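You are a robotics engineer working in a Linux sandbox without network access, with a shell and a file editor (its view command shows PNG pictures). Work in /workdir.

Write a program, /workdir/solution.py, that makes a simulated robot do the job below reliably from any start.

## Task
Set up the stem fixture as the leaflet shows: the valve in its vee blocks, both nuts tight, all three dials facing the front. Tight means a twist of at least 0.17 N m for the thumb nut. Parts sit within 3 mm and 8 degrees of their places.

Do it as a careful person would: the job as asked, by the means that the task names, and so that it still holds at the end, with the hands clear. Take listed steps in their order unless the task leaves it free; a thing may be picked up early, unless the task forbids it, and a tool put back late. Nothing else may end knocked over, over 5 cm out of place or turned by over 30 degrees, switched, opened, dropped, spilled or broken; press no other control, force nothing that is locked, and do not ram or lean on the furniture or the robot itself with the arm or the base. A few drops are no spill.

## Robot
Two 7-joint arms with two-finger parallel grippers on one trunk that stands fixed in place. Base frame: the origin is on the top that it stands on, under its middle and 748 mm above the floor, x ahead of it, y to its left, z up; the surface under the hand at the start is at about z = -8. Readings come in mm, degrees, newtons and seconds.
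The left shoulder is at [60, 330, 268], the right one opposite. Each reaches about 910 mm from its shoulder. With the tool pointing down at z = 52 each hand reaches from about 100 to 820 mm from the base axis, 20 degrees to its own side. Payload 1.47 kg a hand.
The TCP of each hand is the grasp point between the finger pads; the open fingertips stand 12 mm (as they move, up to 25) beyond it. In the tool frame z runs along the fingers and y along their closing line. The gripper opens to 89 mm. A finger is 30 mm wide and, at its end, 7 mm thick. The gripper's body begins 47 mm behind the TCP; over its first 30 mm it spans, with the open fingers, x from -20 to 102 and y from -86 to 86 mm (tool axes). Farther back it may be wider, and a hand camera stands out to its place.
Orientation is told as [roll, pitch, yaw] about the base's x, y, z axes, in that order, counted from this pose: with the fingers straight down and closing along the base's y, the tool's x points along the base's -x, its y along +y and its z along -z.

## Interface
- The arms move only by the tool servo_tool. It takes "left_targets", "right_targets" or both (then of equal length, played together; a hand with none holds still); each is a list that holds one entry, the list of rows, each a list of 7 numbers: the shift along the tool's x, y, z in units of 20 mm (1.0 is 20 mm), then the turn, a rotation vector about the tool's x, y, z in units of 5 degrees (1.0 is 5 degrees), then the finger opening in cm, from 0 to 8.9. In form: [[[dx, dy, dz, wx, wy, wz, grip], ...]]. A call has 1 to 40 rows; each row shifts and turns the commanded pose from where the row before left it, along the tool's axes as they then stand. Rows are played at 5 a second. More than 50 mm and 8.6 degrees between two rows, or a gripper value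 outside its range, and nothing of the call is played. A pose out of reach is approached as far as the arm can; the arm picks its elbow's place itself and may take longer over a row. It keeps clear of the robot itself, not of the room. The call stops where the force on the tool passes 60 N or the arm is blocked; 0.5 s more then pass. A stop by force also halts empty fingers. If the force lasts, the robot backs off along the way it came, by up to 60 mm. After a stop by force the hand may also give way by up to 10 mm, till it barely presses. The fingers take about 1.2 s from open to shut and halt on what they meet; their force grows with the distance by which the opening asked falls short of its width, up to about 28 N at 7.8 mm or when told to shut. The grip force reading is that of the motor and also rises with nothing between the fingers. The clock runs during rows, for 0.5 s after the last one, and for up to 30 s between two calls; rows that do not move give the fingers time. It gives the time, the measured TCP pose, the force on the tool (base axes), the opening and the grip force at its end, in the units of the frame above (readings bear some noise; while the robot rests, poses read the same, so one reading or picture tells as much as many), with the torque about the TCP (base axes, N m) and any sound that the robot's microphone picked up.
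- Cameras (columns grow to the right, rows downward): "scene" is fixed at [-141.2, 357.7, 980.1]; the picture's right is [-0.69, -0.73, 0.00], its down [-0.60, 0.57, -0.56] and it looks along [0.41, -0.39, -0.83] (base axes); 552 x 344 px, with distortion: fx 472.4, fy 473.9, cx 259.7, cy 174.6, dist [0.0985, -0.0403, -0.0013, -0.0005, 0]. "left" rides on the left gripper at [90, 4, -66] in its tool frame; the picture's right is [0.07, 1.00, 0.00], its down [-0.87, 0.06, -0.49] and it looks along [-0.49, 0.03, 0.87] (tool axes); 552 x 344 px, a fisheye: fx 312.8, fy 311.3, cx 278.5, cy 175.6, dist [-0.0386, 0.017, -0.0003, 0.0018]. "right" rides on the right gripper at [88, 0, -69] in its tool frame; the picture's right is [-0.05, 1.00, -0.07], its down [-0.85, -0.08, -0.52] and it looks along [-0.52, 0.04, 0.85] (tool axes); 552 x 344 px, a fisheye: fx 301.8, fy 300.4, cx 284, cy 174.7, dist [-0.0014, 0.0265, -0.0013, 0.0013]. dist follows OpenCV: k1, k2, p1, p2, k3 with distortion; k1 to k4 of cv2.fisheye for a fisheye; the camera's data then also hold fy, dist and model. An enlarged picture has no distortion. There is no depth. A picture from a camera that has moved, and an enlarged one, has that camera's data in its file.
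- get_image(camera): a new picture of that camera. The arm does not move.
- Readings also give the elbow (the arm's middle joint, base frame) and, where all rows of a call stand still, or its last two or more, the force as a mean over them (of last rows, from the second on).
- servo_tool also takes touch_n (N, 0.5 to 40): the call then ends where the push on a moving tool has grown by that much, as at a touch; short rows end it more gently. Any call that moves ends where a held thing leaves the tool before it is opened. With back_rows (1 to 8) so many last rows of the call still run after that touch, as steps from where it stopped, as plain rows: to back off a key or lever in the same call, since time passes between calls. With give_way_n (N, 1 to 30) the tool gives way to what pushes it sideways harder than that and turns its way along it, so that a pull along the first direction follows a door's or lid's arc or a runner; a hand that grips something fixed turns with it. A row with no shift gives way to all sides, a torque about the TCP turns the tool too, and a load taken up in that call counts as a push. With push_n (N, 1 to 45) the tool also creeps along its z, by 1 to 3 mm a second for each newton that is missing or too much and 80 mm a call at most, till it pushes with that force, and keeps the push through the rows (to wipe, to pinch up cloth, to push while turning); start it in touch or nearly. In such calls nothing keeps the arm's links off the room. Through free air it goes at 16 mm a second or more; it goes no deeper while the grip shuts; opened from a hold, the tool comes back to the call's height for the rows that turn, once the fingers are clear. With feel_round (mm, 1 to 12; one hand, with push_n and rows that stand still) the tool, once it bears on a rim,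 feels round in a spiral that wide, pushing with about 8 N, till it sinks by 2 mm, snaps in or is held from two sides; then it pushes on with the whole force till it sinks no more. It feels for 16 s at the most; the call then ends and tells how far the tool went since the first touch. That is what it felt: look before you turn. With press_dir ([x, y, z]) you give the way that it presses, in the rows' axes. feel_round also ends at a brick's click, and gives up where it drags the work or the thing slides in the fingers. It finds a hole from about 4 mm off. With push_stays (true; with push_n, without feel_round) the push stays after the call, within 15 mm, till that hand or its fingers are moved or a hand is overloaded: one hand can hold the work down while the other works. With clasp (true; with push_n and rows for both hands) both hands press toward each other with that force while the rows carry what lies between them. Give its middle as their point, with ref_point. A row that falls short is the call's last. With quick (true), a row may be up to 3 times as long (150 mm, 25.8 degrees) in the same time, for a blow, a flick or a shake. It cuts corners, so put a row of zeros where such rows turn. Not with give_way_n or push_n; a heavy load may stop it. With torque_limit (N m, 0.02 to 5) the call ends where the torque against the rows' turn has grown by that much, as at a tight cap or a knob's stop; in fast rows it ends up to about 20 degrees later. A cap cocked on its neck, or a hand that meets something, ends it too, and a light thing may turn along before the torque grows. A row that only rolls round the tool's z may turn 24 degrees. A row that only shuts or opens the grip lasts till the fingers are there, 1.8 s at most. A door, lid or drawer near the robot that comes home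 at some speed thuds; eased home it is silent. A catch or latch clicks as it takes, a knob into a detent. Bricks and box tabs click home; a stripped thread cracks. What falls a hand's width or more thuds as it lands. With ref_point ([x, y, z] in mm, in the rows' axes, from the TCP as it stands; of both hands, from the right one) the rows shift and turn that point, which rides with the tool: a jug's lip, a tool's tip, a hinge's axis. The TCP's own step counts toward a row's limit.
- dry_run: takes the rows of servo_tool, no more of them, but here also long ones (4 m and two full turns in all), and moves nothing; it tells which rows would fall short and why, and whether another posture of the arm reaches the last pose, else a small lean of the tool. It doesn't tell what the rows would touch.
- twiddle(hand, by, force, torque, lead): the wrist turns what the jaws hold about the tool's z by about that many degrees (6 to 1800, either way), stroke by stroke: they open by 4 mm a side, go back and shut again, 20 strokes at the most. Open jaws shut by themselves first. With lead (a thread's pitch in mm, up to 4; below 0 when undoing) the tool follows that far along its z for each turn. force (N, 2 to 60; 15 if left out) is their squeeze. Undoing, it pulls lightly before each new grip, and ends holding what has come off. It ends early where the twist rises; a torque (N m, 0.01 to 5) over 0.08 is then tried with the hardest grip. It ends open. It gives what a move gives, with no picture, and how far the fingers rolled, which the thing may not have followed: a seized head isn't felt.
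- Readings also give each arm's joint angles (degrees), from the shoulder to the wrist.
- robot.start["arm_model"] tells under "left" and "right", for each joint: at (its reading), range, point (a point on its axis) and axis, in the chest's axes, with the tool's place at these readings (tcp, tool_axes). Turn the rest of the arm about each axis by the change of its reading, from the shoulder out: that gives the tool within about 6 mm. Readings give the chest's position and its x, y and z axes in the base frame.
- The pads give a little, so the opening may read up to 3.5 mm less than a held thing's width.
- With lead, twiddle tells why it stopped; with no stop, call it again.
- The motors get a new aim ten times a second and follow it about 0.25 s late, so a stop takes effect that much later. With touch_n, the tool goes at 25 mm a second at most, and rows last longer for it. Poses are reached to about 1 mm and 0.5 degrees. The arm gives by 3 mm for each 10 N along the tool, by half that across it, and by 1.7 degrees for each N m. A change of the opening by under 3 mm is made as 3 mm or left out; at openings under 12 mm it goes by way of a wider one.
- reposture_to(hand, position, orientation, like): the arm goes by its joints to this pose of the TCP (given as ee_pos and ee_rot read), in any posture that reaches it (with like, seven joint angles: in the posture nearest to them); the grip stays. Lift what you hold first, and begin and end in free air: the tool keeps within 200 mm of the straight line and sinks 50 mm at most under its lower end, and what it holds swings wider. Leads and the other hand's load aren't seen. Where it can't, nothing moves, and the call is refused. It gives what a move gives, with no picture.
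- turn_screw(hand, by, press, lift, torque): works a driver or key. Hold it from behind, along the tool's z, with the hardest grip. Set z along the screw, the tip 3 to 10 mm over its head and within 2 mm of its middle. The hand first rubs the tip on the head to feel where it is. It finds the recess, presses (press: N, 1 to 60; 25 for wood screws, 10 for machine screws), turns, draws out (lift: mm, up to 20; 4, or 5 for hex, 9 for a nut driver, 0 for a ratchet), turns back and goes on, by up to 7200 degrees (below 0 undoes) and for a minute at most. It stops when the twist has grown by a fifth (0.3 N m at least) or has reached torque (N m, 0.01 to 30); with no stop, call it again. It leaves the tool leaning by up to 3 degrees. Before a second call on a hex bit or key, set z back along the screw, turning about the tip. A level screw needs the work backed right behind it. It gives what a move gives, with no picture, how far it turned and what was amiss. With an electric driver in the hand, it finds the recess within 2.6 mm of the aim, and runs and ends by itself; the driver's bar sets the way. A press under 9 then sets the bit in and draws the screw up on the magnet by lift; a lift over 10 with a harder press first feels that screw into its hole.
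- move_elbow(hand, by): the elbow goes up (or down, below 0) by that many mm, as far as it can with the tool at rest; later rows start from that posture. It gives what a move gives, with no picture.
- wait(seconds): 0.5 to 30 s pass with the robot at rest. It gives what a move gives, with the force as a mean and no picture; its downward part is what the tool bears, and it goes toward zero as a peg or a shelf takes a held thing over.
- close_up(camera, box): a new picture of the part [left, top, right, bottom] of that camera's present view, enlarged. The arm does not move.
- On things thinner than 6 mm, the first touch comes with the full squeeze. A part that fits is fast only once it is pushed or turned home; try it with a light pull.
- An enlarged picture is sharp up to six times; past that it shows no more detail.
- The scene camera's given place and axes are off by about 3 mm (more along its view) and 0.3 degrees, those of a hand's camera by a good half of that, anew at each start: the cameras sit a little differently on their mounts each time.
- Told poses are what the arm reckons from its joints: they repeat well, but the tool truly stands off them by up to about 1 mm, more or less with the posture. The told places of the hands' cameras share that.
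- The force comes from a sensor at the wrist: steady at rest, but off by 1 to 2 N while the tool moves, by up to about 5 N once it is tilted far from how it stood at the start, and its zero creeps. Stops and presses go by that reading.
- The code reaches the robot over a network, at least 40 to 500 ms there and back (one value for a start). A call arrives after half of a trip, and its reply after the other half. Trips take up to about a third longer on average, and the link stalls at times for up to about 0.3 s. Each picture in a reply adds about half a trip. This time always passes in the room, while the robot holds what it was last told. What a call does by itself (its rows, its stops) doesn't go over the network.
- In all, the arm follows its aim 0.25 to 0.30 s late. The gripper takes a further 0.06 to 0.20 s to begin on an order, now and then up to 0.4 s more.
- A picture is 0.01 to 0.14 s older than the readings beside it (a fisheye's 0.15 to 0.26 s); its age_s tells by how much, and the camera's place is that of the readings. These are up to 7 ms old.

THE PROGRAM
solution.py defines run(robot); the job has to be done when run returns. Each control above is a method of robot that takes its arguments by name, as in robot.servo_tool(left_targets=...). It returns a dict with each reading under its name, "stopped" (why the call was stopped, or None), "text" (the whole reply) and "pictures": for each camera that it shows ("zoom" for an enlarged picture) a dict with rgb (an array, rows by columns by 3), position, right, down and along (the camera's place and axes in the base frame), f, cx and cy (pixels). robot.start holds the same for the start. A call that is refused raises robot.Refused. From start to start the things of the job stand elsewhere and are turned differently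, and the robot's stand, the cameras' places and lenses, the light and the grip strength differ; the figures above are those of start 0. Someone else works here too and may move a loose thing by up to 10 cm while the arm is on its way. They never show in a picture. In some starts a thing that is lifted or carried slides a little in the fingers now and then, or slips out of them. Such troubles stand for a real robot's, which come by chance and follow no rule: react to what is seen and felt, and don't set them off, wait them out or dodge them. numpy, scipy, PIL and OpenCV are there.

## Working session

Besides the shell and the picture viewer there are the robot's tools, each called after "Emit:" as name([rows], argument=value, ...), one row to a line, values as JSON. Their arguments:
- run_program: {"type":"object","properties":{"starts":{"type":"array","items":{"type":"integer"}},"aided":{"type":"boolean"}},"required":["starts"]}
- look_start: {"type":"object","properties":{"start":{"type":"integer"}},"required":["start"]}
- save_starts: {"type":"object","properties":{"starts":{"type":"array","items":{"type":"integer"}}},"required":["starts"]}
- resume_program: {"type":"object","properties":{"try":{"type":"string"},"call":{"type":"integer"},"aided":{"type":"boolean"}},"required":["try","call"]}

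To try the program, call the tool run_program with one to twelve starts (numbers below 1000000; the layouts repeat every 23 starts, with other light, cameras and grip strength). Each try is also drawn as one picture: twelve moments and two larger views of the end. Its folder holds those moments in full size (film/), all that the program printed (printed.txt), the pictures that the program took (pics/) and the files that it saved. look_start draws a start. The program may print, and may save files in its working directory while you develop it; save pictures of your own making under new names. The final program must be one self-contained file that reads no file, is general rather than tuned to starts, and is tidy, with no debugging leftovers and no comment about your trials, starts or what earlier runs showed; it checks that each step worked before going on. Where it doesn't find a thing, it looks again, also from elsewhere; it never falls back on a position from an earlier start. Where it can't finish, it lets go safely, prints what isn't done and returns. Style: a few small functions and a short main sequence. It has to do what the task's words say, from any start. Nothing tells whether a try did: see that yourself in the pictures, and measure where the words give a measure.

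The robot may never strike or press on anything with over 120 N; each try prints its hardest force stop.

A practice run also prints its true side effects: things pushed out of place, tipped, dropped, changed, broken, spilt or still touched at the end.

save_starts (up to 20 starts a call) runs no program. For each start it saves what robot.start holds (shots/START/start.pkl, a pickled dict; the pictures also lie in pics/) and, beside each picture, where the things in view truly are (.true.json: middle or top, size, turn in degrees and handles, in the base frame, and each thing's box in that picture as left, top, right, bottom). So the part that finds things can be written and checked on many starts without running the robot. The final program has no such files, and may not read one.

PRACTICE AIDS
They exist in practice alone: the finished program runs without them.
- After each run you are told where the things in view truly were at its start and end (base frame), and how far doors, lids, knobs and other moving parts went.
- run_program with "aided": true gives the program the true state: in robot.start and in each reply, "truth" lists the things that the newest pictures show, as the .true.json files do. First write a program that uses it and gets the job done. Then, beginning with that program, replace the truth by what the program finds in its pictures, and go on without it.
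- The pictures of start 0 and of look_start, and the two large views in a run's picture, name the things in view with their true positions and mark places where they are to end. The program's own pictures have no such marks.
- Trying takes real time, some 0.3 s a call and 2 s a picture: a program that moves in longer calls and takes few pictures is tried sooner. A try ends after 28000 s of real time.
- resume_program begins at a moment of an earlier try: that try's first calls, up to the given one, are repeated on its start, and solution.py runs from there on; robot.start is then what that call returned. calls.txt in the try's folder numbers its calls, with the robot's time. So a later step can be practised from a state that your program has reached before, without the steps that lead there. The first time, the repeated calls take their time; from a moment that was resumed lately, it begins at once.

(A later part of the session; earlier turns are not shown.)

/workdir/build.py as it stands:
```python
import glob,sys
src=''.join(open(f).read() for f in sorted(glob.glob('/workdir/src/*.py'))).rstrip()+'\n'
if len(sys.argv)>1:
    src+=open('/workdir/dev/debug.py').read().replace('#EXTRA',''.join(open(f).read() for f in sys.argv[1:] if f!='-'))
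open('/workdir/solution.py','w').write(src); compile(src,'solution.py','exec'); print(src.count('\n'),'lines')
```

Emit:
run_program(starts=[1014,2058,2057,2029,2031,2022,2074,2067,2070,2025,2008,2035])

```text
start 1014: the program ran to its end; ended at 1598 s after 727 calls; force stops 0; side effects: none; picture: runs/053_start1014/film.png
truly, at the start (base frame, mm): vee block middle [265.0, 102.0, 15.0], turned -81.0 degrees; end stop middle [443.0, -40.0, 17.0], turned 149.0 degrees; spacer pillar middle [353.0, 191.0, 24.0], turned -114.0 degrees; vee block middle [390.0, -44.0, 15.0], turned -34.0 degrees; end stop middle [162.0, 152.0, 17.0], turned 76.0 degrees; spacer pillar middle [133.0, 95.0, 24.0], turned -84.0 degrees; gauge bridge middle [483.0, 351.0, 4.0], turned 124.0 degrees; setting valve middle [233.0, -425.0, 27.0], turned -126.0 degrees; gauge bush middle [473.0, 13.0, 8.0], turned 29.0 degrees; dial gauge middle [426.0, -140.0, 7.0], turned -91.0 degrees; gauge bush middle [466.0, -435.0, 8.0], turned -171.0 degrees; dial gauge middle [452.0, -303.0, 7.0], turned 175.0 degrees; gauge bush middle [339.0, -323.0, 16.0], turned -98.0 degrees; dial gauge middle [369.0, -303.0, 14.0], turned 132.0 degrees; thumb nut middle [234.0, 194.0, 5.0], turned -94.0 degrees; thumb nut middle [454.0, 140.0, 5.0], turned 59.0 degrees
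truly, at the end (base frame, mm): vee block middle [312.0, -61.0, 34.0], turned -91.0 degrees; end stop middle [313.0, -23.0, 37.0], turned 102.0 degrees; spacer pillar middle [314.0, 3.0, 44.0], turned 165.0 degrees; vee block middle [312.0, -152.0, 34.0], turned -90.0 degrees; end stop middle [312.0, -178.0, 37.0], turned 45.0 degrees; spacer pillar middle [312.0, -217.0, 44.0], turned -48.0 degrees; gauge bridge middle [313.0, -107.0, 76.0], turned 90.0 degrees; setting valve middle [312.0, -101.0, 47.0], turned -1.0 degrees; gauge bush middle [313.0, -106.0, 81.0], turned 43.0 degrees; dial gauge middle [313.0, -152.0, 96.0], turned -90.0 degrees; gauge bush middle [314.0, -62.0, 81.0], turned -34.0 degrees; dial gauge middle [312.0, -106.0, 96.0], turned -90.0 degrees; gauge bush middle [313.0, -152.0, 81.0], turned -114.0 degrees; dial gauge middle [314.0, -62.0, 96.0], turned -91.0 degrees; thumb nut middle [311.0, -217.0, 89.0], turned 23.0 degrees; thumb nut middle [313.0, 4.0, 89.0], turned 159.0 degrees
cpu 234 wall 2214 pics 129 MB 285

start 2058: the program ran to its end; ended at 1907 s after 932 calls; force stops 0; side effects: none; picture: runs/053_start2058/film.png
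truly, at the start (base frame, mm): vee block middle [485.0, -132.0, 13.0], turned -24.0 degrees; end stop middle [243.0, -145.0, 16.0], turned 146.0 degrees; spacer pillar middle [476.0, 58.0, 22.0], turned -149.0 degrees; vee block middle [350.0, -47.0, 13.0], turned 5.0 degrees; end stop middle [357.0, -103.0, 16.0], turned -13.0 degrees; spacer pillar middle [570.0, 30.0, 22.0], turned 145.0 degrees; gauge bridge middle [289.0, 150.0, 3.0], turned -17.0 degrees; setting valve middle [885.0, -76.0, 24.0], turned -17.0 degrees; gauge bush middle [711.0, 40.0, 6.0], turned -160.0 degrees; dial gauge middle [645.0, -141.0, 6.0], turned -3.0 degrees; gauge bush middle [870.0, -208.0, 6.0], turned -74.0 degrees; dial gauge middle [895.0, 158.0, 6.0], turned 113.0 degrees; gauge bush middle [696.0, -148.0, 6.0], turned -3.0 degrees; dial gauge middle [681.0, 130.0, 6.0], turned -68.0 degrees; thumb nut middle [293.0, 41.0, 4.0], turned -145.0 degrees; thumb nut middle [219.0, -47.0, 4.0], turned 7.0 degrees
truly, at the end (base frame, mm): vee block middle [536.0, -34.0, 31.0], turned -4.0 degrees; end stop middle [500.0, -32.0, 34.0], turned 98.0 degrees; spacer pillar middle [475.0, -29.0, 40.0], turned 162.0 degrees; vee block middle [621.0, -40.0, 31.0], turned -4.0 degrees; end stop middle [646.0, -41.0, 34.0], turned -62.0 degrees; spacer pillar middle [682.0, -43.0, 40.0], turned -159.0 degrees; gauge bridge middle [579.0, -37.0, 70.0], turned -4.0 degrees; setting valve middle [572.0, -37.0, 43.0], turned -94.0 degrees; gauge bush middle [537.0, -35.0, 75.0], turned -145.0 degrees; dial gauge middle [579.0, -37.0, 89.0], turned -4.0 degrees; gauge bush middle [621.0, -40.0, 75.0], turned -52.0 degrees; dial gauge middle [621.0, -40.0, 89.0], turned -4.0 degrees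; gauge bush middle [579.0, -37.0, 75.0], turned 38.0 degrees; dial gauge middle [537.0, -35.0, 90.0], turned -4.0 degrees; thumb nut middle [475.0, -30.0, 83.0], turned -162.0 degrees; thumb nut middle [682.0, -44.0, 83.0], turned -52.0 degrees
cpu 190 wall 2303 pics 128 MB 318

start 2057: the program ran to its end; ended at 1724 s after 737 calls; force stops 0; side effects: none; picture: runs/053_start2057/film.png
truly, at the start (base frame, mm): vee block middle [178.0, 4.0, 10.0], turned -114.0 degrees; end stop middle [447.0, -23.0, 13.0], turned -15.0 degrees; spacer pillar middle [229.0, 231.0, 19.0], turned 136.0 degrees; vee block middle [282.0, 145.0, 10.0], turned -51.0 degrees; end stop middle [44.0, 141.0, 13.0], turned 142.0 degrees; spacer pillar middle [461.0, 77.0, 19.0], turned -63.0 degrees; gauge bridge middle [432.0, 265.0, -1.0], turned -102.0 degrees; setting valve middle [206.0, -492.0, 10.0], turned -44.0 degrees; gauge bush middle [206.0, -164.0, 3.0], turned 171.0 degrees; dial gauge middle [379.0, -504.0, 49.0], turned -80.0 degrees; gauge bush middle [455.0, -488.0, 3.0], turned 111.0 degrees; dial gauge middle [312.0, -136.0, 22.0], turned -75.0 degrees; gauge bush middle [381.0, -213.0, 3.0], turned -102.0 degrees; dial gauge middle [477.0, -467.0, 3.0], turned 69.0 degrees; thumb nut middle [264.0, 180.0, 1.0], turned -29.0 degrees; thumb nut middle [303.0, 198.0, 1.0], turned -57.0 degrees
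truly, at the end (base frame, mm): vee block middle [295.0, -163.0, 29.0], turned -89.0 degrees; end stop middle [293.0, -38.0, 32.0], turned 16.0 degrees; spacer pillar middle [295.0, -227.0, 38.0], turned -133.0 degrees; vee block middle [294.0, -75.0, 29.0], turned -89.0 degrees; end stop middle [295.0, -189.0, 32.0], turned 143.0 degrees; spacer pillar middle [292.0, -11.0, 38.0], turned -17.0 degrees; gauge bridge middle [295.0, -119.0, 70.0], turned 91.0 degrees; setting valve middle [294.0, -114.0, 42.0], turned -88.0 degrees; gauge bush middle [296.0, -163.0, 76.0], turned -105.0 degrees; dial gauge middle [295.0, -119.0, 90.0], turned -89.0 degrees; gauge bush middle [294.0, -75.0, 75.0], turned 161.0 degrees; dial gauge middle [295.0, -163.0, 91.0], turned -89.0 degrees; gauge bush middle [295.0, -119.0, 75.0], turned -62.0 degrees; dial gauge middle [294.0, -75.0, 90.0], turned -89.0 degrees; thumb nut middle [296.0, -226.0, 83.0], turned 15.0 degrees; thumb nut middle [292.0, -11.0, 83.0], turned -39.0 degrees
cpu 202 wall 2314 pics 126 MB 297

start 2029: the program ran to its end; ended at 2291 s after 943 calls; force stops 0; side effects: none; picture: runs/053_start2029/film.png
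truly, at the start (base frame, mm): vee block middle [163.0, 281.0, 10.0], turned 53.0 degrees; end stop middle [291.0, 474.0, 12.0], turned 170.0 degrees; spacer pillar middle [492.0, 426.0, 19.0], turned 154.0 degrees; vee block middle [411.0, 259.0, 10.0], turned -136.0 degrees; end stop middle [445.0, 145.0, 12.0], turned 88.0 degrees; spacer pillar middle [222.0, 101.0, 19.0], turned 33.0 degrees; gauge bridge middle [487.0, 207.0, -1.0], turned 88.0 degrees; setting valve middle [234.0, -120.0, 21.0], turned -132.0 degrees; gauge bush middle [549.0, -72.0, 3.0], turned 39.0 degrees; dial gauge middle [414.0, 210.0, 7.0], turned 107.0 degrees; gauge bush middle [261.0, 7.0, 3.0], turned 166.0 degrees; dial gauge middle [167.0, 91.0, 3.0], turned 7.0 degrees; gauge bush middle [12.0, 193.0, 2.0], turned -79.0 degrees; dial gauge middle [360.0, -268.0, 10.0], turned -54.0 degrees; thumb nut middle [455.0, 574.0, 1.0], turned -53.0 degrees; thumb nut middle [412.0, 537.0, 1.0], turned 27.0 degrees
truly, at the end (base frame, mm): vee block middle [324.0, 141.0, 28.0], turned -96.0 degrees; end stop middle [337.0, 262.0, 31.0], turned 58.0 degrees; spacer pillar middle [318.0, 79.0, 37.0], turned 15.0 degrees; vee block middle [333.0, 226.0, 28.0], turned 84.0 degrees; end stop middle [322.0, 117.0, 31.0], turned 23.0 degrees; spacer pillar middle [339.0, 287.0, 37.0], turned 43.0 degrees; gauge bridge middle [329.0, 184.0, 67.0], turned 84.0 degrees; setting valve middle [329.0, 190.0, 40.0], turned 176.0 degrees; gauge bush middle [334.0, 226.0, 72.0], turned -12.0 degrees; dial gauge middle [324.0, 141.0, 86.0], turned -96.0 degrees; gauge bush middle [329.0, 184.0, 72.0], turned -145.0 degrees; dial gauge middle [334.0, 226.0, 86.0], turned -96.0 degrees; gauge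 bush middle [324.0, 141.0, 72.0], turned 179.0 degrees; dial gauge middle [328.0, 184.0, 86.0], turned -95.0 degrees; thumb nut middle [318.0, 80.0, 80.0], turned -57.0 degrees; thumb nut middle [339.0, 287.0, 80.0], turned 9.0 degrees
cpu 427 wall 3083 pics 154 MB 533

start 2031: the program ran to its end; ended at 2173 s after 945 calls; force stops 0; side effects: none; picture: runs/053_start2031/film.png
truly, at the start (base frame, mm): vee block middle [439.0, -100.0, 13.0], turned 24.0 degrees; end stop middle [383.0, 7.0, 16.0], turned -77.0 degrees; spacer pillar middle [202.0, 275.0, 22.0], turned -4.0 degrees; vee block middle [327.0, 3.0, 13.0], turned -126.0 degrees; end stop middle [246.0, 138.0, 16.0], turned -145.0 degrees; spacer pillar middle [215.0, -105.0, 22.0], turned 170.0 degrees; gauge bridge middle [444.0, 263.0, 2.0], turned -72.0 degrees; setting valve middle [263.0, -490.0, 25.0], turned -66.0 degrees; gauge bush middle [235.0, -585.0, 14.0], turned 157.0 degrees; dial gauge middle [206.0, -440.0, 5.0], turned 174.0 degrees; gauge bush middle [296.0, -572.0, 14.0], turned 144.0 degrees; dial gauge middle [493.0, -510.0, 5.0], turned 35.0 degrees; gauge bush middle [415.0, -670.0, 6.0], turned -147.0 degrees; dial gauge middle [451.0, -271.0, 5.0], turned -24.0 degrees; thumb nut middle [367.0, 87.0, 3.0], turned -88.0 degrees; thumb nut middle [340.0, 170.0, 3.0], turned -72.0 degrees
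truly, at the end (base frame, mm): vee block middle [301.0, -236.0, 32.0], turned 89.0 degrees; end stop middle [302.0, -107.0, 35.0], turned -44.0 degrees; spacer pillar middle [299.0, -302.0, 42.0], turned 68.0 degrees; vee block middle [302.0, -145.0, 32.0], turned -91.0 degrees; end stop middle [300.0, -263.0, 35.0], turned -146.0 degrees; spacer pillar middle [302.0, -81.0, 42.0], turned -161.0 degrees; gauge bridge middle [301.0, -190.0, 74.0], turned -91.0 degrees; setting valve middle [301.0, -186.0, 45.0], turned -1.0 degrees; gauge bush middle [302.0, -190.0, 79.0], turned -114.0 degrees; dial gauge middle [302.0, -145.0, 94.0], turned -91.0 degrees; gauge bush middle [302.0, -145.0, 79.0], turned -119.0 degrees; dial gauge middle [301.0, -236.0, 94.0], turned -91.0 degrees; gauge bush middle [301.0, -236.0, 79.0], turned -44.0 degrees; dial gauge middle [302.0, -190.0, 94.0], turned -91.0 degrees; thumb nut middle [300.0, -302.0, 87.0], turned 100.0 degrees; thumb nut middle [302.0, -80.0, 87.0], turned 124.0 degrees
cpu 295 wall 2671 pics 165 MB 250

start 2022: the program ran to its end; ended at 1536 s after 717 calls; force stops 0; side effects: none; picture: runs/053_start2022/film.png
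truly, at the start (base frame, mm): vee block middle [266.0, 134.0, 11.0], turned -141.0 degrees; end stop middle [409.0, 69.0, 14.0], turned 42.0 degrees; spacer pillar middle [364.0, 182.0, 21.0], turned 101.0 degrees; vee block middle [452.0, -31.0, 11.0], turned -148.0 degrees; end stop middle [190.0, -80.0, 14.0], turned -53.0 degrees; spacer pillar middle [310.0, 49.0, 21.0], turned 167.0 degrees; gauge bridge middle [615.0, 149.0, 1.0], turned 127.0 degrees; setting valve middle [250.0, -444.0, 23.0], turned -25.0 degrees; gauge bush middle [421.0, -155.0, 5.0], turned -140.0 degrees; dial gauge middle [301.0, 5.0, 37.0], turned 68.0 degrees; gauge bush middle [224.0, -170.0, 5.0], turned -44.0 degrees; dial gauge middle [308.0, -409.0, 13.0], turned 141.0 degrees; gauge bush middle [308.0, -249.0, 5.0], turned -7.0 degrees; dial gauge middle [423.0, -608.0, 4.0], turned -62.0 degrees; thumb nut middle [413.0, 210.0, 2.0], turned -60.0 degrees; thumb nut middle [410.0, 311.0, 2.0], turned 68.0 degrees
truly, at the end (base frame, mm): vee block middle [327.0, -60.0, 31.0], turned -93.0 degrees; end stop middle [321.0, -172.0, 33.0], turned 85.0 degrees; spacer pillar middle [320.0, -211.0, 40.0], turned 97.0 degrees; vee block middle [323.0, -147.0, 31.0], turned -93.0 degrees; end stop middle [329.0, -23.0, 33.0], turned -41.0 degrees; spacer pillar middle [330.0, 4.0, 40.0], turned 133.0 degrees; gauge bridge middle [325.0, -103.0, 71.0], turned 87.0 degrees; setting valve middle [325.0, -98.0, 43.0], turned -3.0 degrees; gauge bush middle [324.0, -103.0, 76.0], turned -139.0 degrees; dial gauge middle [324.0, -103.0, 91.0], turned -93.0 degrees; gauge bush middle [328.0, -59.0, 76.0], turned -110.0 degrees; dial gauge middle [327.0, -60.0, 91.0], turned -93.0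 degrees; gauge bush middle [323.0, -147.0, 76.0], turned 22.0 degrees; dial gauge middle [323.0, -147.0, 91.0], turned -93.0 degrees; thumb nut middle [320.0, -211.0, 84.0], turned 41.0 degrees; thumb nut middle [330.0, 4.0, 84.0], turned 163.0 degrees
cpu 177 wall 2041 pics 116 MB 302

start 2074: the program ran to its end; ended at 2029 s after 891 calls; force stops 0; side effects: none; picture: runs/053_start2074/film.png
truly, at the start (base frame, mm): vee block middle [113.0, 84.0, 6.0], turned -60.0 degrees; end stop middle [153.0, 254.0, 9.0], turned -128.0 degrees; spacer pillar middle [227.0, 325.0, 15.0], turned 32.0 degrees; vee block middle [292.0, 108.0, 6.0], turned -126.0 degrees; end stop middle [417.0, 114.0, 9.0], turned -75.0 degrees; spacer pillar middle [346.0, 78.0, 15.0], turned 74.0 degrees; gauge bridge middle [480.0, 179.0, -4.0], turned 170.0 degrees; setting valve middle [297.0, -419.0, 18.0], turned 7.0 degrees; gauge bush middle [231.0, -240.0, 0.0], turned -120.0 degrees; dial gauge middle [387.0, -263.0, -1.0], turned -168.0 degrees; gauge bush middle [392.0, -54.0, 0.0], turned 148.0 degrees; dial gauge middle [178.0, -394.0, -1.0], turned 174.0 degrees; gauge bush middle [238.0, -105.0, 0.0], turned -87.0 degrees; dial gauge middle [485.0, -151.0, -1.0], turned 150.0 degrees; thumb nut middle [143.0, 171.0, -3.0], turned -77.0 degrees; thumb nut middle [291.0, 275.0, -3.0], turned -49.0 degrees
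truly, at the end (base frame, mm): vee block middle [310.0, -128.0, 25.0], turned -86.0 degrees; end stop middle [311.0, -153.0, 28.0], turned -169.0 degrees; spacer pillar middle [313.0, -189.0, 34.0], turned -39.0 degrees; vee block middle [304.0, -42.0, 25.0], turned -86.0 degrees; end stop middle [301.0, -6.0, 28.0], turned -116.0 degrees; spacer pillar middle [300.0, 20.0, 34.0], turned 122.0 degrees; gauge bridge middle [307.0, -86.0, 65.0], turned 94.0 degrees; setting valve middle [306.0, -80.0, 37.0], turned -86.0 degrees; gauge bush middle [305.0, -42.0, 69.0], turned -117.0 degrees; dial gauge middle [304.0, -43.0, 84.0], turned -86.0 degrees; gauge bush middle [308.0, -85.0, 69.0], turned 157.0 degrees; dial gauge middle [307.0, -85.0, 84.0], turned -87.0 degrees; gauge bush middle [310.0, -129.0, 69.0], turned -137.0 degrees; dial gauge middle [310.0, -129.0, 84.0], turned -87.0 degrees; thumb nut middle [313.0, -190.0, 77.0], turned 10.0 degrees; thumb nut middle [300.0, 20.0, 77.0], turned -39.0 degrees
cpu 273 wall 2542 pics 159 MB 317

start 2067: the program ran to its end; ended at 1592 s after 746 calls; force stops 0; side effects: none; picture: runs/053_start2067/film.png
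truly, at the start (base frame, mm): vee block middle [283.0, 373.0, 6.0], turned -95.0 degrees; end stop middle [164.0, 316.0, 9.0], turned 108.0 degrees; spacer pillar middle [366.0, 353.0, 16.0], turned -31.0 degrees; vee block middle [473.0, 360.0, 6.0], turned -85.0 degrees; end stop middle [275.0, 410.0, 9.0], turned 119.0 degrees; spacer pillar middle [119.0, 450.0, 16.0], turned -45.0 degrees; gauge bridge middle [517.0, 553.0, -4.0], turned 91.0 degrees; setting valve middle [183.0, -116.0, 18.0], turned -119.0 degrees; gauge bush middle [396.0, 186.0, 0.0], turned -153.0 degrees; dial gauge middle [488.0, -254.0, -1.0], turned 86.0 degrees; gauge bush middle [542.0, 197.0, 0.0], turned 91.0 degrees; dial gauge middle [244.0, 151.0, -1.0], turned -127.0 degrees; gauge bush middle [402.0, 137.0, 0.0], turned 90.0 degrees; dial gauge middle [270.0, 34.0, -1.0], turned 49.0 degrees; thumb nut middle [451.0, 481.0, -3.0], turned -57.0 degrees; thumb nut middle [411.0, 538.0, -3.0], turned -89.0 degrees
truly, at the end (base frame, mm): vee block middle [331.0, 161.0, 26.0], turned 89.0 degrees; end stop middle [331.0, 136.0, 28.0], turned 44.0 degrees; spacer pillar middle [336.0, 313.0, 35.0], turned -61.0 degrees; vee block middle [333.0, 249.0, 26.0], turned -91.0 degrees; end stop middle [334.0, 286.0, 28.0], turned 14.0 degrees; spacer pillar middle [330.0, 98.0, 35.0], turned 167.0 degrees; gauge bridge middle [332.0, 205.0, 66.0], turned -91.0 degrees; setting valve middle [332.0, 209.0, 38.0], turned 179.0 degrees; gauge bush middle [334.0, 249.0, 71.0], turned -85.0 degrees; dial gauge middle [333.0, 205.0, 86.0], turned -91.0 degrees; gauge bush middle [332.0, 161.0, 72.0], turned 153.0 degrees; dial gauge middle [331.0, 162.0, 86.0], turned -91.0 degrees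; gauge bush middle [333.0, 206.0, 71.0], turned 39.0 degrees; dial gauge middle [334.0, 249.0, 86.0], turned -91.0 degrees; thumb nut middle [330.0, 98.0, 79.0], turned 27.0 degrees; thumb nut middle [335.0, 312.0, 79.0], turned 22.0 degrees
cpu 179 wall 2035 pics 119 MB 302

start 2070: the program ran to its end; ended at 1709 s after 736 calls; force stops 0; side effects: none; picture: runs/053_start2070/film.png
truly, at the start (base frame, mm): vee block middle [266.0, 415.0, 8.0], turned -97.0 degrees; end stop middle [509.0, 274.0, 11.0], turned -79.0 degrees; spacer pillar middle [273.0, 158.0, 17.0], turned -9.0 degrees; vee block middle [318.0, 98.0, 8.0], turned -71.0 degrees; end stop middle [242.0, 42.0, 11.0], turned 67.0 degrees; spacer pillar middle [189.0, 171.0, 17.0], turned 163.0 degrees; gauge bridge middle [443.0, 99.0, -2.0], turned -74.0 degrees; setting valve middle [291.0, -403.0, 20.0], turned -91.0 degrees; gauge bush middle [484.0, -202.0, 1.0], turned -180.0 degrees; dial gauge middle [422.0, -195.0, 1.0], turned -110.0 degrees; gauge bush middle [306.0, -226.0, 1.0], turned -104.0 degrees; dial gauge middle [197.0, -134.0, 1.0], turned 69.0 degrees; gauge bush middle [251.0, -157.0, 1.0], turned -40.0 degrees; dial gauge middle [453.0, -571.0, 6.0], turned -42.0 degrees; thumb nut middle [223.0, 340.0, -1.0], turned -143.0 degrees; thumb nut middle [284.0, 237.0, -1.0], turned 113.0 degrees
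truly, at the end (base frame, mm): vee block middle [320.0, -99.0, 27.0], turned 92.0 degrees; end stop middle [316.0, 23.0, 30.0], turned -155.0 degrees; spacer pillar middle [315.0, 49.0, 36.0], turned -36.0 degrees; vee block middle [317.0, -13.0, 27.0], turned -88.0 degrees; end stop middle [321.0, -123.0, 30.0], turned 142.0 degrees; spacer pillar middle [322.0, -161.0, 36.0], turned -79.0 degrees; gauge bridge middle [319.0, -56.0, 66.0], turned -88.0 degrees; setting valve middle [318.0, -50.0, 39.0], turned 2.0 degrees; gauge bush middle [318.0, -12.0, 71.0], turned -132.0 degrees; dial gauge middle [320.0, -100.0, 85.0], turned -88.0 degrees; gauge bush middle [319.0, -55.0, 71.0], turned -98.0 degrees; dial gauge middle [318.0, -13.0, 85.0], turned -88.0 degrees; gauge bush middle [321.0, -99.0, 71.0], turned 137.0 degrees; dial gauge middle [319.0, -55.0, 85.0], turned -89.0 degrees; thumb nut middle [322.0, -161.0, 79.0], turned 152.0 degrees; thumb nut middle [315.0, 49.0, 79.0], turned 47.0 degrees
cpu 225 wall 2188 pics 134 MB 286

start 2025: the program ran to its end; ended at 2253 s after 1083 calls; force stops 0; side effects: none; picture: runs/053_start2025/film.png
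truly, at the start (base frame, mm): vee block middle [222.0, 224.0, 6.0], turned -99.0 degrees; end stop middle [375.0, 105.0, 9.0], turned -50.0 degrees; spacer pillar middle [361.0, 34.0, 15.0], turned 14.0 degrees; vee block middle [371.0, 187.0, 6.0], turned -112.0 degrees; end stop middle [410.0, 26.0, 9.0], turned -155.0 degrees; spacer pillar middle [224.0, 74.0, 15.0], turned 131.0 degrees; gauge bridge middle [574.0, 410.0, -4.0], turned 48.0 degrees; setting valve middle [270.0, -281.0, 18.0], turned -128.0 degrees; gauge bush middle [385.0, -65.0, -1.0], turned 138.0 degrees; dial gauge middle [414.0, -24.0, 4.0], turned 99.0 degrees; gauge bush middle [80.0, -158.0, -1.0], turned -54.0 degrees; dial gauge middle [522.0, -251.0, -1.0], turned -117.0 degrees; gauge bush middle [453.0, -104.0, -1.0], turned 78.0 degrees; dial gauge middle [225.0, -142.0, -1.0], turned -62.0 degrees; thumb nut middle [242.0, 399.0, -3.0], turned -122.0 degrees; thumb nut middle [290.0, 335.0, -3.0], turned -57.0 degrees
truly, at the end (base frame, mm): vee block middle [289.0, -26.0, 25.0], turned -95.0 degrees; end stop middle [299.0, 95.0, 28.0], turned -110.0 degrees; spacer pillar middle [284.0, -89.0, 34.0], turned -122.0 degrees; vee block middle [296.0, 59.0, 25.0], turned -95.0 degrees; end stop middle [286.0, -51.0, 28.0], turned 70.0 degrees; spacer pillar middle [301.0, 120.0, 34.0], turned 48.0 degrees; gauge bridge middle [292.0, 16.0, 64.0], turned -95.0 degrees; setting valve middle [293.0, 23.0, 37.0], turned -5.0 degrees; gauge bush middle [292.0, 16.0, 69.0], turned 163.0 degrees; dial gauge middle [291.0, 16.0, 83.0], turned -95.0 degrees; dial gauge middle [296.0, 59.0, 83.0], turned -95.0 degrees; gauge bush middle [296.0, 59.0, 69.0], turned 104.0 degrees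; dial gauge middle [288.0, -28.0, 83.0], turned -95.0 degrees; thumb nut middle [283.0, -88.0, 77.0], turned 40.0 degrees; thumb nut middle [301.0, 121.0, 77.0], turned 156.0 degrees
cpu 371 wall 3001 pics 182 MB 324

start 2008: the program ran to its end; ended at 1720 s after 714 calls; force stops 0; side effects: none; picture: runs/053_start2008/film.png
truly, at the start (base frame, mm): vee block middle [439.0, -100.0, 13.0], turned 24.0 degrees; end stop middle [383.0, 7.0, 16.0], turned -77.0 degrees; spacer pillar middle [202.0, 275.0, 22.0], turned -4.0 degrees; vee block middle [327.0, 3.0, 13.0], turned -126.0 degrees; end stop middle [246.0, 138.0, 16.0], turned -145.0 degrees; spacer pillar middle [215.0, -105.0, 22.0], turned 170.0 degrees; gauge bridge middle [444.0, 263.0, 2.0], turned -72.0 degrees; setting valve middle [264.0, -490.0, 25.0], turned -23.0 degrees; gauge bush middle [235.0, -585.0, 14.0], turned 157.0 degrees; dial gauge middle [206.0, -447.0, 5.0], turned 165.0 degrees; gauge bush middle [296.0, -572.0, 14.0], turned 144.0 degrees; dial gauge middle [466.0, -491.0, 10.0], turned 77.0 degrees; gauge bush middle [415.0, -670.0, 6.0], turned -147.0 degrees; dial gauge middle [467.0, -266.0, 5.0], turned -11.0 degrees; thumb nut middle [367.0, 87.0, 3.0], turned -88.0 degrees; thumb nut middle [340.0, 170.0, 3.0], turned -72.0 degrees
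truly, at the end (base frame, mm): vee block middle [300.0, -236.0, 32.0], turned -91.0 degrees; end stop middle [302.0, -107.0, 35.0], turned -43.0 degrees; spacer pillar middle [300.0, -302.0, 42.0], turned 83.0 degrees; vee block middle [301.0, -145.0, 32.0], turned 89.0 degrees; end stop middle [300.0, -263.0, 35.0], turned -164.0 degrees; spacer pillar middle [302.0, -81.0, 42.0], turned -160.0 degrees; gauge bridge middle [301.0, -190.0, 74.0], turned -90.0 degrees; setting valve middle [301.0, -184.0, 45.0], turned -127.0 degrees; gauge bush middle [301.0, -191.0, 79.0], turned -114.0 degrees; dial gauge middle [301.0, -236.0, 94.0], turned -91.0 degrees; gauge bush middle [302.0, -145.0, 79.0], turned -106.0 degrees; dial gauge middle [301.0, -190.0, 94.0], turned -91.0 degrees; gauge bush middle [301.0, -236.0, 79.0], turned -32.0 degrees; dial gauge middle [301.0, -145.0, 94.0], turned -91.0 degrees; thumb nut middle [300.0, -302.0, 87.0], turned 76.0 degrees; thumb nut middle [302.0, -80.0, 87.0], turned 124.0 degrees
cpu 191 wall 2183 pics 120 MB 202

start 2035: the program ran to its end; ended at 3191 s after 1681 calls; force stops 0; side effects: none; picture: runs/053_start2035/film.png
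truly, at the start (base frame, mm): vee block middle [485.0, -132.0, 13.0], turned -24.0 degrees; end stop middle [243.0, -145.0, 16.0], turned 146.0 degrees; spacer pillar middle [476.0, 58.0, 22.0], turned -149.0 degrees; vee block middle [350.0, -47.0, 13.0], turned 5.0 degrees; end stop middle [357.0, -103.0, 16.0], turned -13.0 degrees; spacer pillar middle [570.0, 30.0, 22.0], turned 145.0 degrees; gauge bridge middle [289.0, 150.0, 3.0], turned -17.0 degrees; setting valve middle [885.0, -76.0, 24.0], turned -17.0 degrees; gauge bush middle [711.0, 40.0, 6.0], turned -160.0 degrees; dial gauge middle [546.0, -162.0, 6.0], turned 23.0 degrees; gauge bush middle [870.0, -208.0, 6.0], turned -74.0 degrees; dial gauge middle [926.0, 156.0, 6.0], turned 122.0 degrees; gauge bush middle [696.0, -148.0, 6.0], turned -3.0 degrees; dial gauge middle [656.0, 133.0, 6.0], turned -36.0 degrees; thumb nut middle [293.0, 41.0, 4.0], turned -145.0 degrees; thumb nut middle [219.0, -47.0, 4.0], turned 7.0 degrees
truly, at the end (base frame, mm): vee block middle [536.0, -34.0, 31.0], turned -4.0 degrees; end stop middle [500.0, -32.0, 34.0], turned 101.0 degrees; spacer pillar middle [475.0, -30.0, 40.0], turned 163.0 degrees; vee block middle [621.0, -40.0, 31.0], turned -4.0 degrees; end stop middle [646.0, -41.0, 34.0], turned -66.0 degrees; spacer pillar middle [682.0, -43.0, 40.0], turned 112.0 degrees; gauge bridge middle [579.0, -36.0, 70.0], turned -4.0 degrees; setting valve middle [572.0, -37.0, 43.0], turned -94.0 degrees; gauge bush middle [536.0, -33.0, 75.0], turned -141.0 degrees; dial gauge middle [579.0, -37.0, 89.0], turned -4.0 degrees; gauge bush middle [622.0, -39.0, 75.0], turned 25.0 degrees; dial gauge middle [927.0, 156.0, 6.0], turned 141.0 degrees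; gauge bush middle [579.0, -36.0, 75.0], turned 10.0 degrees; dial gauge middle [536.0, -34.0, 89.0], turned -4.0 degrees; thumb nut middle [475.0, -30.0, 83.0], turned -157.0 degrees; thumb nut middle [682.0, -44.0, 83.0], turned -99.0 degrees
CUT too many mishaps
cpu 797 wall 3979 pics 296 MB 309
```

```bash
cd /workdir && wc -l src/*.py && python3 build.py && wc solution.py && cp solution.py /tmp/solution_053.py && grep -n MISHAP runs/053_start2035/log.txt | cut -c1-220 | head -40
```

```text
   203 src/a_geom.py
   131 src/b_kit.py
   135 src/c_vision.py
   237 src/d_find.py
   279 src/e_arm.py
   134 src/f_bench.py
   242 src/g_survey.py
   164 src/h_plan.py
   277 src/i_carry.py
   197 src/j_job.py
  1999 total
1999 lines
  1999  12934 101439 solution.py
206:[148 t222 c36] MISHAP stopped in row 7 (left hand): the held thing left the tool; the commanded pose is now the measured one
668:[411 t840 c84] MISHAP the nut is not where it was
872:[560 t1234 c101] MISHAP stopped in row 6 (right hand): the held thing left the tool; the commanded pose is now the measured one
2180:[1198 t2331 c373] MISHAP the dial cannot be gripped
2235:[1221 t2373 c394] MISHAP the dial cannot be gripped
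2290:[1244 t2415 c414] MISHAP the dial cannot be gripped
2345:[1267 t2455 c433] MISHAP the dial cannot be gripped
2400:[1290 t2493 c450] MISHAP the dial cannot be gripped
2455:[1313 t2532 c471] MISHAP the dial cannot be gripped
2510:[1336 t2573 c492] MISHAP the dial cannot be gripped
2565:[1359 t2616 c512] MISHAP the dial cannot be gripped
2620:[1382 t2656 c532] MISHAP the dial cannot be gripped
2675:[1405 t2696 c553] MISHAP the dial cannot be gripped
2730:[1428 t2737 c573] MISHAP the dial cannot be gripped
2785:[1451 t2778 c594] MISHAP the dial cannot be gripped
2840:[1474 t2820 c614] MISHAP the dial cannot be gripped
2895:[1497 t2859 c634] MISHAP the dial cannot be gripped
2950:[1520 t2899 c653] MISHAP the dial cannot be gripped
3005:[1543 t2939 c672] MISHAP the dial cannot be gripped
3060:[1566 t2979 c693] MISHAP the dial cannot be gripped
3115:[1589 t3021 c714] MISHAP the dial cannot be gripped
3170:[1612 t3063 c735] MISHAP the dial cannot be gripped
3225:[1635 t3106 c755] MISHAP the dial cannot be gripped
3280:[1658 t3147 c777] MISHAP the dial cannot be gripped
3335:[1681 t3191 c797] MISHAP the dial cannot be gripped
```

```bash
cd /workdir && cat src/h_plan.py src/j_job.py
```

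```text
# ---------------------------------------------------------------- choosing a hand and a grip

PLAY = 9.  # how much wider than a part the fingers open


@dataclass
class Plan:
    """A hand takes a part of that width at the tool pose pick and lets it go at place."""
    cost: float = np.inf
    part: Thing = None
    hand: Hand = None
    width: float = 0.
    pick: np.ndarray = None
    place: np.ndarray = None

    @property
    def goal(self):
        return self.place @ inv(self.pick) @ self.part.pose


@lru_cache
def grips(name, scale):
    """For each way to grip a part: its width, tool poses in the part's frame and their costs."""
    ways, corners = [], shape_of(name, scale).corners
    options = box(np.arange(0, 360, 7.5), [-10, -5, 0, 5, 10], [-7, -3, 0, 2.5, 5, 8, 12])
    for frame, width, across, along, cost in GRIPS[name]:
        frame, tip = moved_to(frame, frame[:3, 3] * scale), fingertip(width * scale)
        tools = np.array([frame @ turn(pitch * Y) @ DOWN @ shift(off, 0, depth - tip) for pitch, off, depth in options])
        patch = apply(frame, box(np.linspace(-across, across, 7), [0], np.linspace(-along, along, 7)) * scale)
        inside = np.array([apply_each(inv(tools), point) for point in patch])
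        held = ramp(np.minimum(15.5 - abs(inside[..., 0]), tip - inside[..., 2]), 0, 4).mean(0)
        proud = corners[abs(apply(inv(frame), corners)[:, 1]) > width * scale / 2 + .5][::4]
        for corner in proud:
            spot = apply_each(inv(tools), corner)
            held[(abs(spot[:, 0]) < 17) & (spot[:, 2] < tip + 1.5)] = 0
        costs = cost + 2.5 * ramp(held, .7, .1) ** 2 + (options[:, 1] / 18) ** 2 + options[:, 2] / 200
        ways.append((width * scale, tools[held > .17], costs[held > .17]))
    return ways


def plan_move(bench, part, goals, goal_costs):
    """The cheapest way to take a part to one of the goals in one go."""
    relief, best = bench.relief(part), Plan()
    starts = part.pose @ symmetries(part.name)
    for lean, (width, tools, costs) in product((5, 68), grips(part.name, bench.scale)):
        picks, places = starts[:, None] @ tools, goals[:, None] @ tools
        steep = [poses[..., 2, 2] < -np.cos(np.radians(lean)) for poses in (picks, places)]
        usable = steep[0].any(0) & steep[1].any(0) & (costs + .5 + (lean > 5) < best.cost)
        if not usable.any():
            continue
        pick_costs, place_costs = (handling_costs(bench, relief, poses, chosen & usable, width)
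                                   for poses, chosen in zip((picks, places), steep))
        place_costs += np.reshape(goal_costs, (-1, 1))
        for hand, own in zip(bench.hands, pick_costs):
            eyes = apply_each(picks[np.isfinite(own)], hand.mount[:3, 3]) + 70 * Z
            own[np.isfinite(own)] += 3 * bench.screened(part.middle, eyes)
        totals = costs + pick_costs.min(1) + place_costs.min(1) + [[.15 * hand.parked] for hand in bench.hands]
        h, k = np.unravel_index(totals.argmin(), totals.shape)
        if totals[h, k] < best.cost:
            best = Plan(totals[h, k], part, bench.hands[h], width,
                        picks[pick_costs[h, :, k].argmin(), k], places[place_costs[h, :, k].argmin(), k])
    return best


def handling_costs(bench, relief, poses, chosen, width):
    """For each hand and each of the chosen tool poses: the cost of opening or shutting the fingers there."""
    costs = np.full((2, *chosen.shape), np.inf)
    costs[:, chosen] = [hand.strain(poses[chosen]) for hand in bench.hands]
    chosen = np.isfinite(costs).any(0)
    jaws = fingers(round(width), round(width + PLAY)).skin
    costs[:, chosen] += relief.crowding(poses[chosen], jaws)
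    for hand, own in zip(bench.hands, costs):
        chosen = np.isfinite(own)
        own[chosen] += np.where(relief.headroom(poses[chosen], hand.body.skin[::3])[2] > 4, 0, np.inf)
    return costs


def free_spot(bench, part):
    """A clear spot of the table that both hands reach well, away from where a part lies."""
    spots = box(range(160, 620, 20), range(-500, 501, 20), [bench.floor])
    spots = spots[in_work_area(bench, spots, -50)]
    relief, poses = bench.relief(part), np.array([shift(*spot) for spot in spots])
    costs = sum(ramp(abs(norm((spots - hand.shoulder)[:, :2], axis=1) - 430), 50, 500) for hand in bench.hands)
    for radius, weight in ((10, 9), (30, 9), (50, 3), (70, .6), (100, .2)):
        costs += weight * (relief.headroom(poses, ring(radius, 1))[2] < 0)
    costs += 2 * ramp(bench.plate.shape.outside(apply(inv(bench.plate.pose), spots)), 110, 50)
    return spots[(costs + (norm(spots - part.middle, axis=1) < 60)).argmin()]


def plan_aside(bench, part):
    """The cheapest way to lay a part on a clear spot, if possible in a handier way."""
    spot, rolls = free_spot(bench, part), spins(2) if part.name in ROUND else symmetries(part.name)
    gaps = (0, 4, 14) if part.name in ('nut', 'bush') else (0,)
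    choices = list(product(enumerate(RESTS[part.name]), spins(12), rolls, gaps))
    goals = [laid(part.shape, spin @ rest @ roll, spot + gap * Z) for (_, rest), spin, roll, gap in choices]
    costs = [20 * rank * (part.name not in ('dial', 'valve')) + gap / 2 for (rank, _), _, _, gap in choices]
    return plan_move(bench, part, np.array(goals), costs)


def on_tiptoe(lean, roll):
    """The tool pose, leaning and rolled by so much, that has the shut fingers' lowest edge just over the origin."""
    pose = turn(lean * Y) @ DOWN @ turn(roll * Z)
    corners = apply(pose, np.vstack(fingers(0, 0).solids[:2]))
    return shift(*3 * Z - corners[corners[:, 2] < corners[:, 2].min() + 1].mean(0)) @ pose


def touches(bench, part):
    """Where fingers can drag a part by its top, or push it after a run-up: rows of (spot, run-up, cost)."""
    points = apply(part.pose, np.outer([0, .7, .15, .5], part.shape.corners[:, 2].min() * Z))
    spots = [level_at(bench, point) for point in points]
    heights = -Relief([part], bench.floor).headroom(np.array([shift(*spot) for spot in spots]), [0 * Z])[0]
    drags = [(spot + max(0, height - 8) * Z, 0, 0) for spot, height in zip(spots, heights) if part.name not in ROUND]
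    return drags + [(spot, run_up, cost) for spot, cost in zip(spots, (1, 4)) for run_up in (25, 35, 50, 90)]


def plan_shove(bench, part):
    """The cheapest way to get a part toward a clear spot with shut fingers."""
    reliefs, plans = [bench.relief()] + 4 * [bench.relief(part)], [Plan()]
    wanted = unit((free_spot(bench, part) - part.middle) * [1, 1, 0])
    tips = np.vstack([spins(36) @ on_tiptoe(*turns) for turns in product((0, 20, 30, 38, 45, 52), (0, -90, 90))])
    for hand, veer, (spot, run_up, cost) in product(bench.hands, range(-105, 106, 15), touches(bench, part)):
        way = apply(turn(veer * Z), wanted)
        path = [shift(*spot + gone * way) @ tips for gone in np.linspace(-run_up, max(30, 60 - run_up), 4)]
        blocked = reliefs[1].headroom(np.array([shift(*40 * way + 3 * Z) @ part.pose]), part.shape.skin)[0] < 0
        costs = cost + hand.strain(path[0]) + hand.strain(path[-1]) + abs(veer) / 60 + 6 * blocked
        for relief, poses in zip(reliefs[run_up == 0:], path):
            costs[costs < np.inf] += relief.crowding(poses[costs < np.inf], hand.skin(0, 0))
        plans.append(Plan(costs.min(), part, hand, 0, path[0][costs.argmin()], path[-1][costs.argmin()]))
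    return min(plans, key=lambda plan: plan.cost)


def plan_turn(bench, part, goal):
    """The cheapest way to turn a part at its place to a goal, with a grip from straight above."""
    height, width = np.multiply(TURNING_GRIPS[part.name], bench.scale)
    tools = shift(0, 0, height + fingertip(width)) @ spins(24 if part.name in ROUND else 2) @ DOWN
    picks, places, plans = part.pose @ tools, goal @ tools, [Plan()]
    for hand in bench.hands:
        costs = hand.strain(picks) + hand.strain(places) + .15 * hand.parked
        plans.append(Plan(costs.min(), part, hand, width, picks[costs.argmin()], places[costs.argmin()]))
    return min(plans, key=lambda plan: plan.cost)


def rehearsed(bench, planner, *arguments):
    """The planner's cheapest plan that the robot says the arm can follow, with the fingers set for the part."""
    for _ in range(12):
        plan = planner(bench, *arguments)
        if not plan.hand:
            break
        bench.make_room(plan.hand)
        bench.limber(plan.hand)
        plan.hand.grip(plan.width + PLAY)
        hand, relief, way = plan.hand, bench.relief(plan.part), [plan.hand.aim]
        load = apply(inv(plan.pick) @ plan.part.pose, plan.part.shape.corners)
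        for goal, roll in ((plan.pick, hand.roll), (plan.place, 0)):
            leg = hand.route(way[-1], roll, goal, relief, load) or []
            way += leg[::len(leg) // 16 + 1] + leg[-1:] + [goal]
            if not leg or not hand.reaches(way):
                hand.snags.append(goal)
                break
        else:
            return plan
    return Plan()


# ---------------------------------------------------------------- the job

# The leaflet's steps: a part, and where its middle belongs along the plate and over the table.
STEPS = ([('vee block', x, PLATE_TOP + 15.8) for x in VEE_PINS] + [('end stop', x, PLATE_TOP + 18.65) for x in STOP_PINS]
         + [('valve', np.mean(STOP_PINS), PLATE_TOP + 27.4)] + [('pillar', x, PLATE_TOP + 24.85) for x in STUDS]
         + [('bridge', 0, BRIDGE_TOP - 5.7)] + [('nut', x, BRIDGE_TOP + 7.15) for x in STUDS]
         + [('bush', x, BRIDGE_TOP - 1.7) for x in GAUGE_HOLES] + [('dial', x, BRIDGE_TOP + 30.6) for x in GAUGE_HOLES])
RECHECKS = STEPS[-3:-1]  # the dials that a later one may have brushed
THREAD, PITCH, TIGHTENING = 7.2, 1.15, .25  # a nut's way along the thread, its way in one turn, its twist in N m
ATTEMPTS, SEARCHES = 30, 6


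class Missing(Mishap):
    """The whole bench was searched in vain."""


def seat_of(bench, name, x, z):
    return bench.plate.pose @ shift(x * bench.scale, 0, z * bench.scale) @ turn(-90 * Y * (name == 'valve'))


def lay_aside(bench, part):
    """Lays a part, or else a neighbour that hems it in, on a clear spot; failing that, shoves it."""
    for other in sorted(bench.loose(), key=lambda thing: norm(thing.middle - part.middle))[:3]:
        if norm(other.middle - part.middle) < other.shape.radius + 70:
            views = examine(bench, other)
            plan = rehearsed(bench, plan_aside, other)
            if plan.hand:
                carry(bench, plan, views)
                return confirm(bench, other, [portrait(bench, plan.hand, other)])
    plan = rehearsed(bench, plan_shove, part)
    if plan.hand:
        return shove(bench, plan)
    bench.forget(part)
    raise Mishap(f'the {part.name} cannot be gripped')


def lies_on_plate(bench, part):
    corners = apply(inv(bench.plate.pose) @ part.pose, part.shape.corners)
    return (abs(corners[:, :2]) < bench.plate.shape.corners.max(0)[:2] - 3).all(1).any()


def will_be_hemmed_in(bench, part):
    """Whether the finished fixture would keep the fingers from a part."""
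    later = copy(bench)
    later.things = [thing for thing in bench.things if thing.fixed]
    later.things += [Thing(step[0], shape_of(step[0], bench.scale), seat_of(bench, *step)) for step in STEPS]
    return norm(part.middle - bench.plate.middle) < 230 and not plan_aside(later, part).hand


def check_seat(bench, part, least_views=1):
    """Makes sure, if need be from more sides, that a part sits at its place, and sees which way a dial faces."""
    views, goal, dial = [], part.pose, part.name == 'dial'
    hand = min(bench.hands, key=lambda h: distance(h.pose, goal))
    for side, leeway in ((0, .15), (-.8, .22), (.8, .3)):
        if side or distance(hand.pose, goal) > 130:
            hand = bench.aim(part.middle, 230, unit(Z + side * bench.plate.pose[:3, 1]))
        views.append(portrait(bench, hand, part))
        score, pose = best_of(refine(part.shape, start, views, (1, 1, 3, 3, 3, 8), known=True)
                              for start in goal @ spins(12 if dial else 1))
        in_place = norm((pose - goal)[:3, 3] * [.7, .7, 1]) < 2.5 + dial and angle(pose[:3, 2], goal[:3, 2]) < 6
        part.fixed = in_place and score > max(.35, USUAL_MATCH[part.name] - leeway)
        if part.fixed and len(views) >= least_views:
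            part.pose = goal @ turn(bearing((inv(goal) @ pose)[:, 0]) * Z * dial)
            return
    starts = [shift(0, 0, height) @ goal for height in range(0, 60, 4)] + list(goal @ (spins(12) if dial else [UPSIDE_DOWN]))
    score, part.pose = best_of(track(part.shape, start, views, FREE, 10, True) for start in starts)
    if score < .35:
        bench.forget(part)
    raise Mishap(f'the {part.name} does not sit at its place')


def take_again(bench, part, goal):
    """Grips a part on the fixture so that it can be turned to a goal."""
    plan = rehearsed(bench, plan_turn, part, goal)
    if plan.hand:
        hover_over(bench, plan)
        if grasp(plan):
            return plan
    raise Mishap(f'the {part.name} cannot be gripped')


def screw_down(bench, nut, seat):
    """Turns a nut till it has withstood the tightening twist twice; tells whether it has, down on the bridge."""
    plan, stalls = take_again(bench, nut, nut.pose), 0
    hand = plan.hand
    for _ in range(8):
        lead = PITCH if hand.pose[2, 3] - plan.pick[2, 3] > seat[2, 3] - nut.pose[2, 3] + 1 else .05
        hand.read(hand.robot.twiddle(hand=hand.side, by=1080, lead=lead, torque=TIGHTENING))
        stalls = stalls + 1 if 'rose to the torque' in hand.reply['text'] else 0
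        if stalls == 2:
            break
    let_go(plan)
    nut.pose = seat
    check_seat(bench, nut)
    return stalls == 2


def face_front(bench, dial, seat):
    """Tells whether a dial is seen to stand straight in its bush and face the front, and else turns it that way."""
    if dial.fixed:
        check_seat(bench, dial, 2)
    off = bearing((inv(seat) @ dial.pose)[:, 0])
    if dial.fixed and abs(off) <= 3:
        return True
    plan = take_again(bench, dial, seat @ turn((off - np.clip(off, -120, 120)) * Z))
    plan.hand.move(plan.place)
    let_go(plan)
    dial.pose, dial.fixed = plan.goal, True
    return False


def better_laid_aside(bench, part, goals, costs):
    """Whether a part gets to a goal more easily if it is set down and taken anew on the way."""
    direct = plan_move(bench, part, goals, costs).cost
    aside = plan_aside(bench, part) if direct > 5 else Plan()
    return aside.hand and aside.cost + plan_move(bench, Thing(part.name, part.shape, aside.goal), goals, costs).cost < direct - 1


def bring(bench, name, seat):
    """One move toward having a part of that name at its seat; gives the part once it is there."""
    find_again(bench, name)
    strays = [part for part in bench.loose()
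              if lies_on_plate(bench, part) or (name == 'bridge' and will_be_hemmed_in(bench, part))]
    if strays and [part.name for part in strays] != [name]:
        return lay_aside(bench, max(strays, key=lambda part: part.middle[2]))
    if not bench.loose(name):
        bench.false_finds = [old for old in bench.false_finds if old.name != name]
        raise Missing(f'no {name} is to be found')
    goals = seat @ (spins(24) if name == 'dial' else symmetries(name))
    costs = (name == 'dial') * 2 * np.sqrt(angle(goals[:, :3, 0], seat[:3, 0]) / 180)
    part = min(strays or bench.loose(name), key=lambda p: plan_move(bench, p, goals, costs).cost)
    if better_laid_aside(bench, part, goals, costs):
        return lay_aside(bench, part)
    views = examine(bench, part)
    plan = rehearsed(bench, plan_move, part, goals, costs)
    if not plan.hand:
        return lay_aside(bench, part)
    carry(bench, plan, views, bench.named('bridge')[0] if name in ('bush', 'dial') else bench.plate)
    check_seat(bench, part)
    return part


def set_dial(bench, seat):
    """One move toward having a dial in a bush and facing the front; tells whether it does."""
    for dial in bench.named('dial'):
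        if distance(dial.pose, seat) < 7:
            return face_front(bench, dial, seat)
    bring(bench, 'dial', seat)
    return False


def persist(step, *arguments):
    """Repeats a step till it gives a result, also after mishaps."""
    trouble, searches = 'it does not come right', 0
    for _ in range(ATTEMPTS):
        try:
            if result := step(*arguments):
                return result
        except Mishap as mishap:
            trouble, searches = str(mishap), searches + isinstance(mishap, Missing)
        if searches == SEARCHES:
            break
    raise Mishap(trouble)


def fit(bench, name, x, z):
    """Does one of the leaflet's steps."""
    seat = seat_of(bench, name, x, z)
    if name == 'dial':
        persist(set_dial, bench, seat)
    elif name == 'nut':
        persist(screw_down, bench, persist(bring, bench, name, seat @ shift(0, 0, THREAD)), seat)
    else:
        persist(bring, bench, name, seat)


def survey(bench):
    views = find_plate(bench)
    find_leaflet(bench, views)
    measure_plate(bench)
    find_tray(bench, views)
    search(bench, COUNTS, bench.plate.middle)
    settle_heights(bench)


def run(robot):
    bench, to_do = Bench(robot), STEPS + RECHECKS
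    try:
        survey(bench)
        while to_do:
            fit(bench, *to_do[0])
            to_do.pop(0)
    except Mishap as mishap:
        print(f'Not done: {", ".join(name for name, _, _ in dict.fromkeys(to_do))} ({mishap}).')
    for hand in bench.hands:
        with suppress(Mishap):
            bench.park(hand)
```

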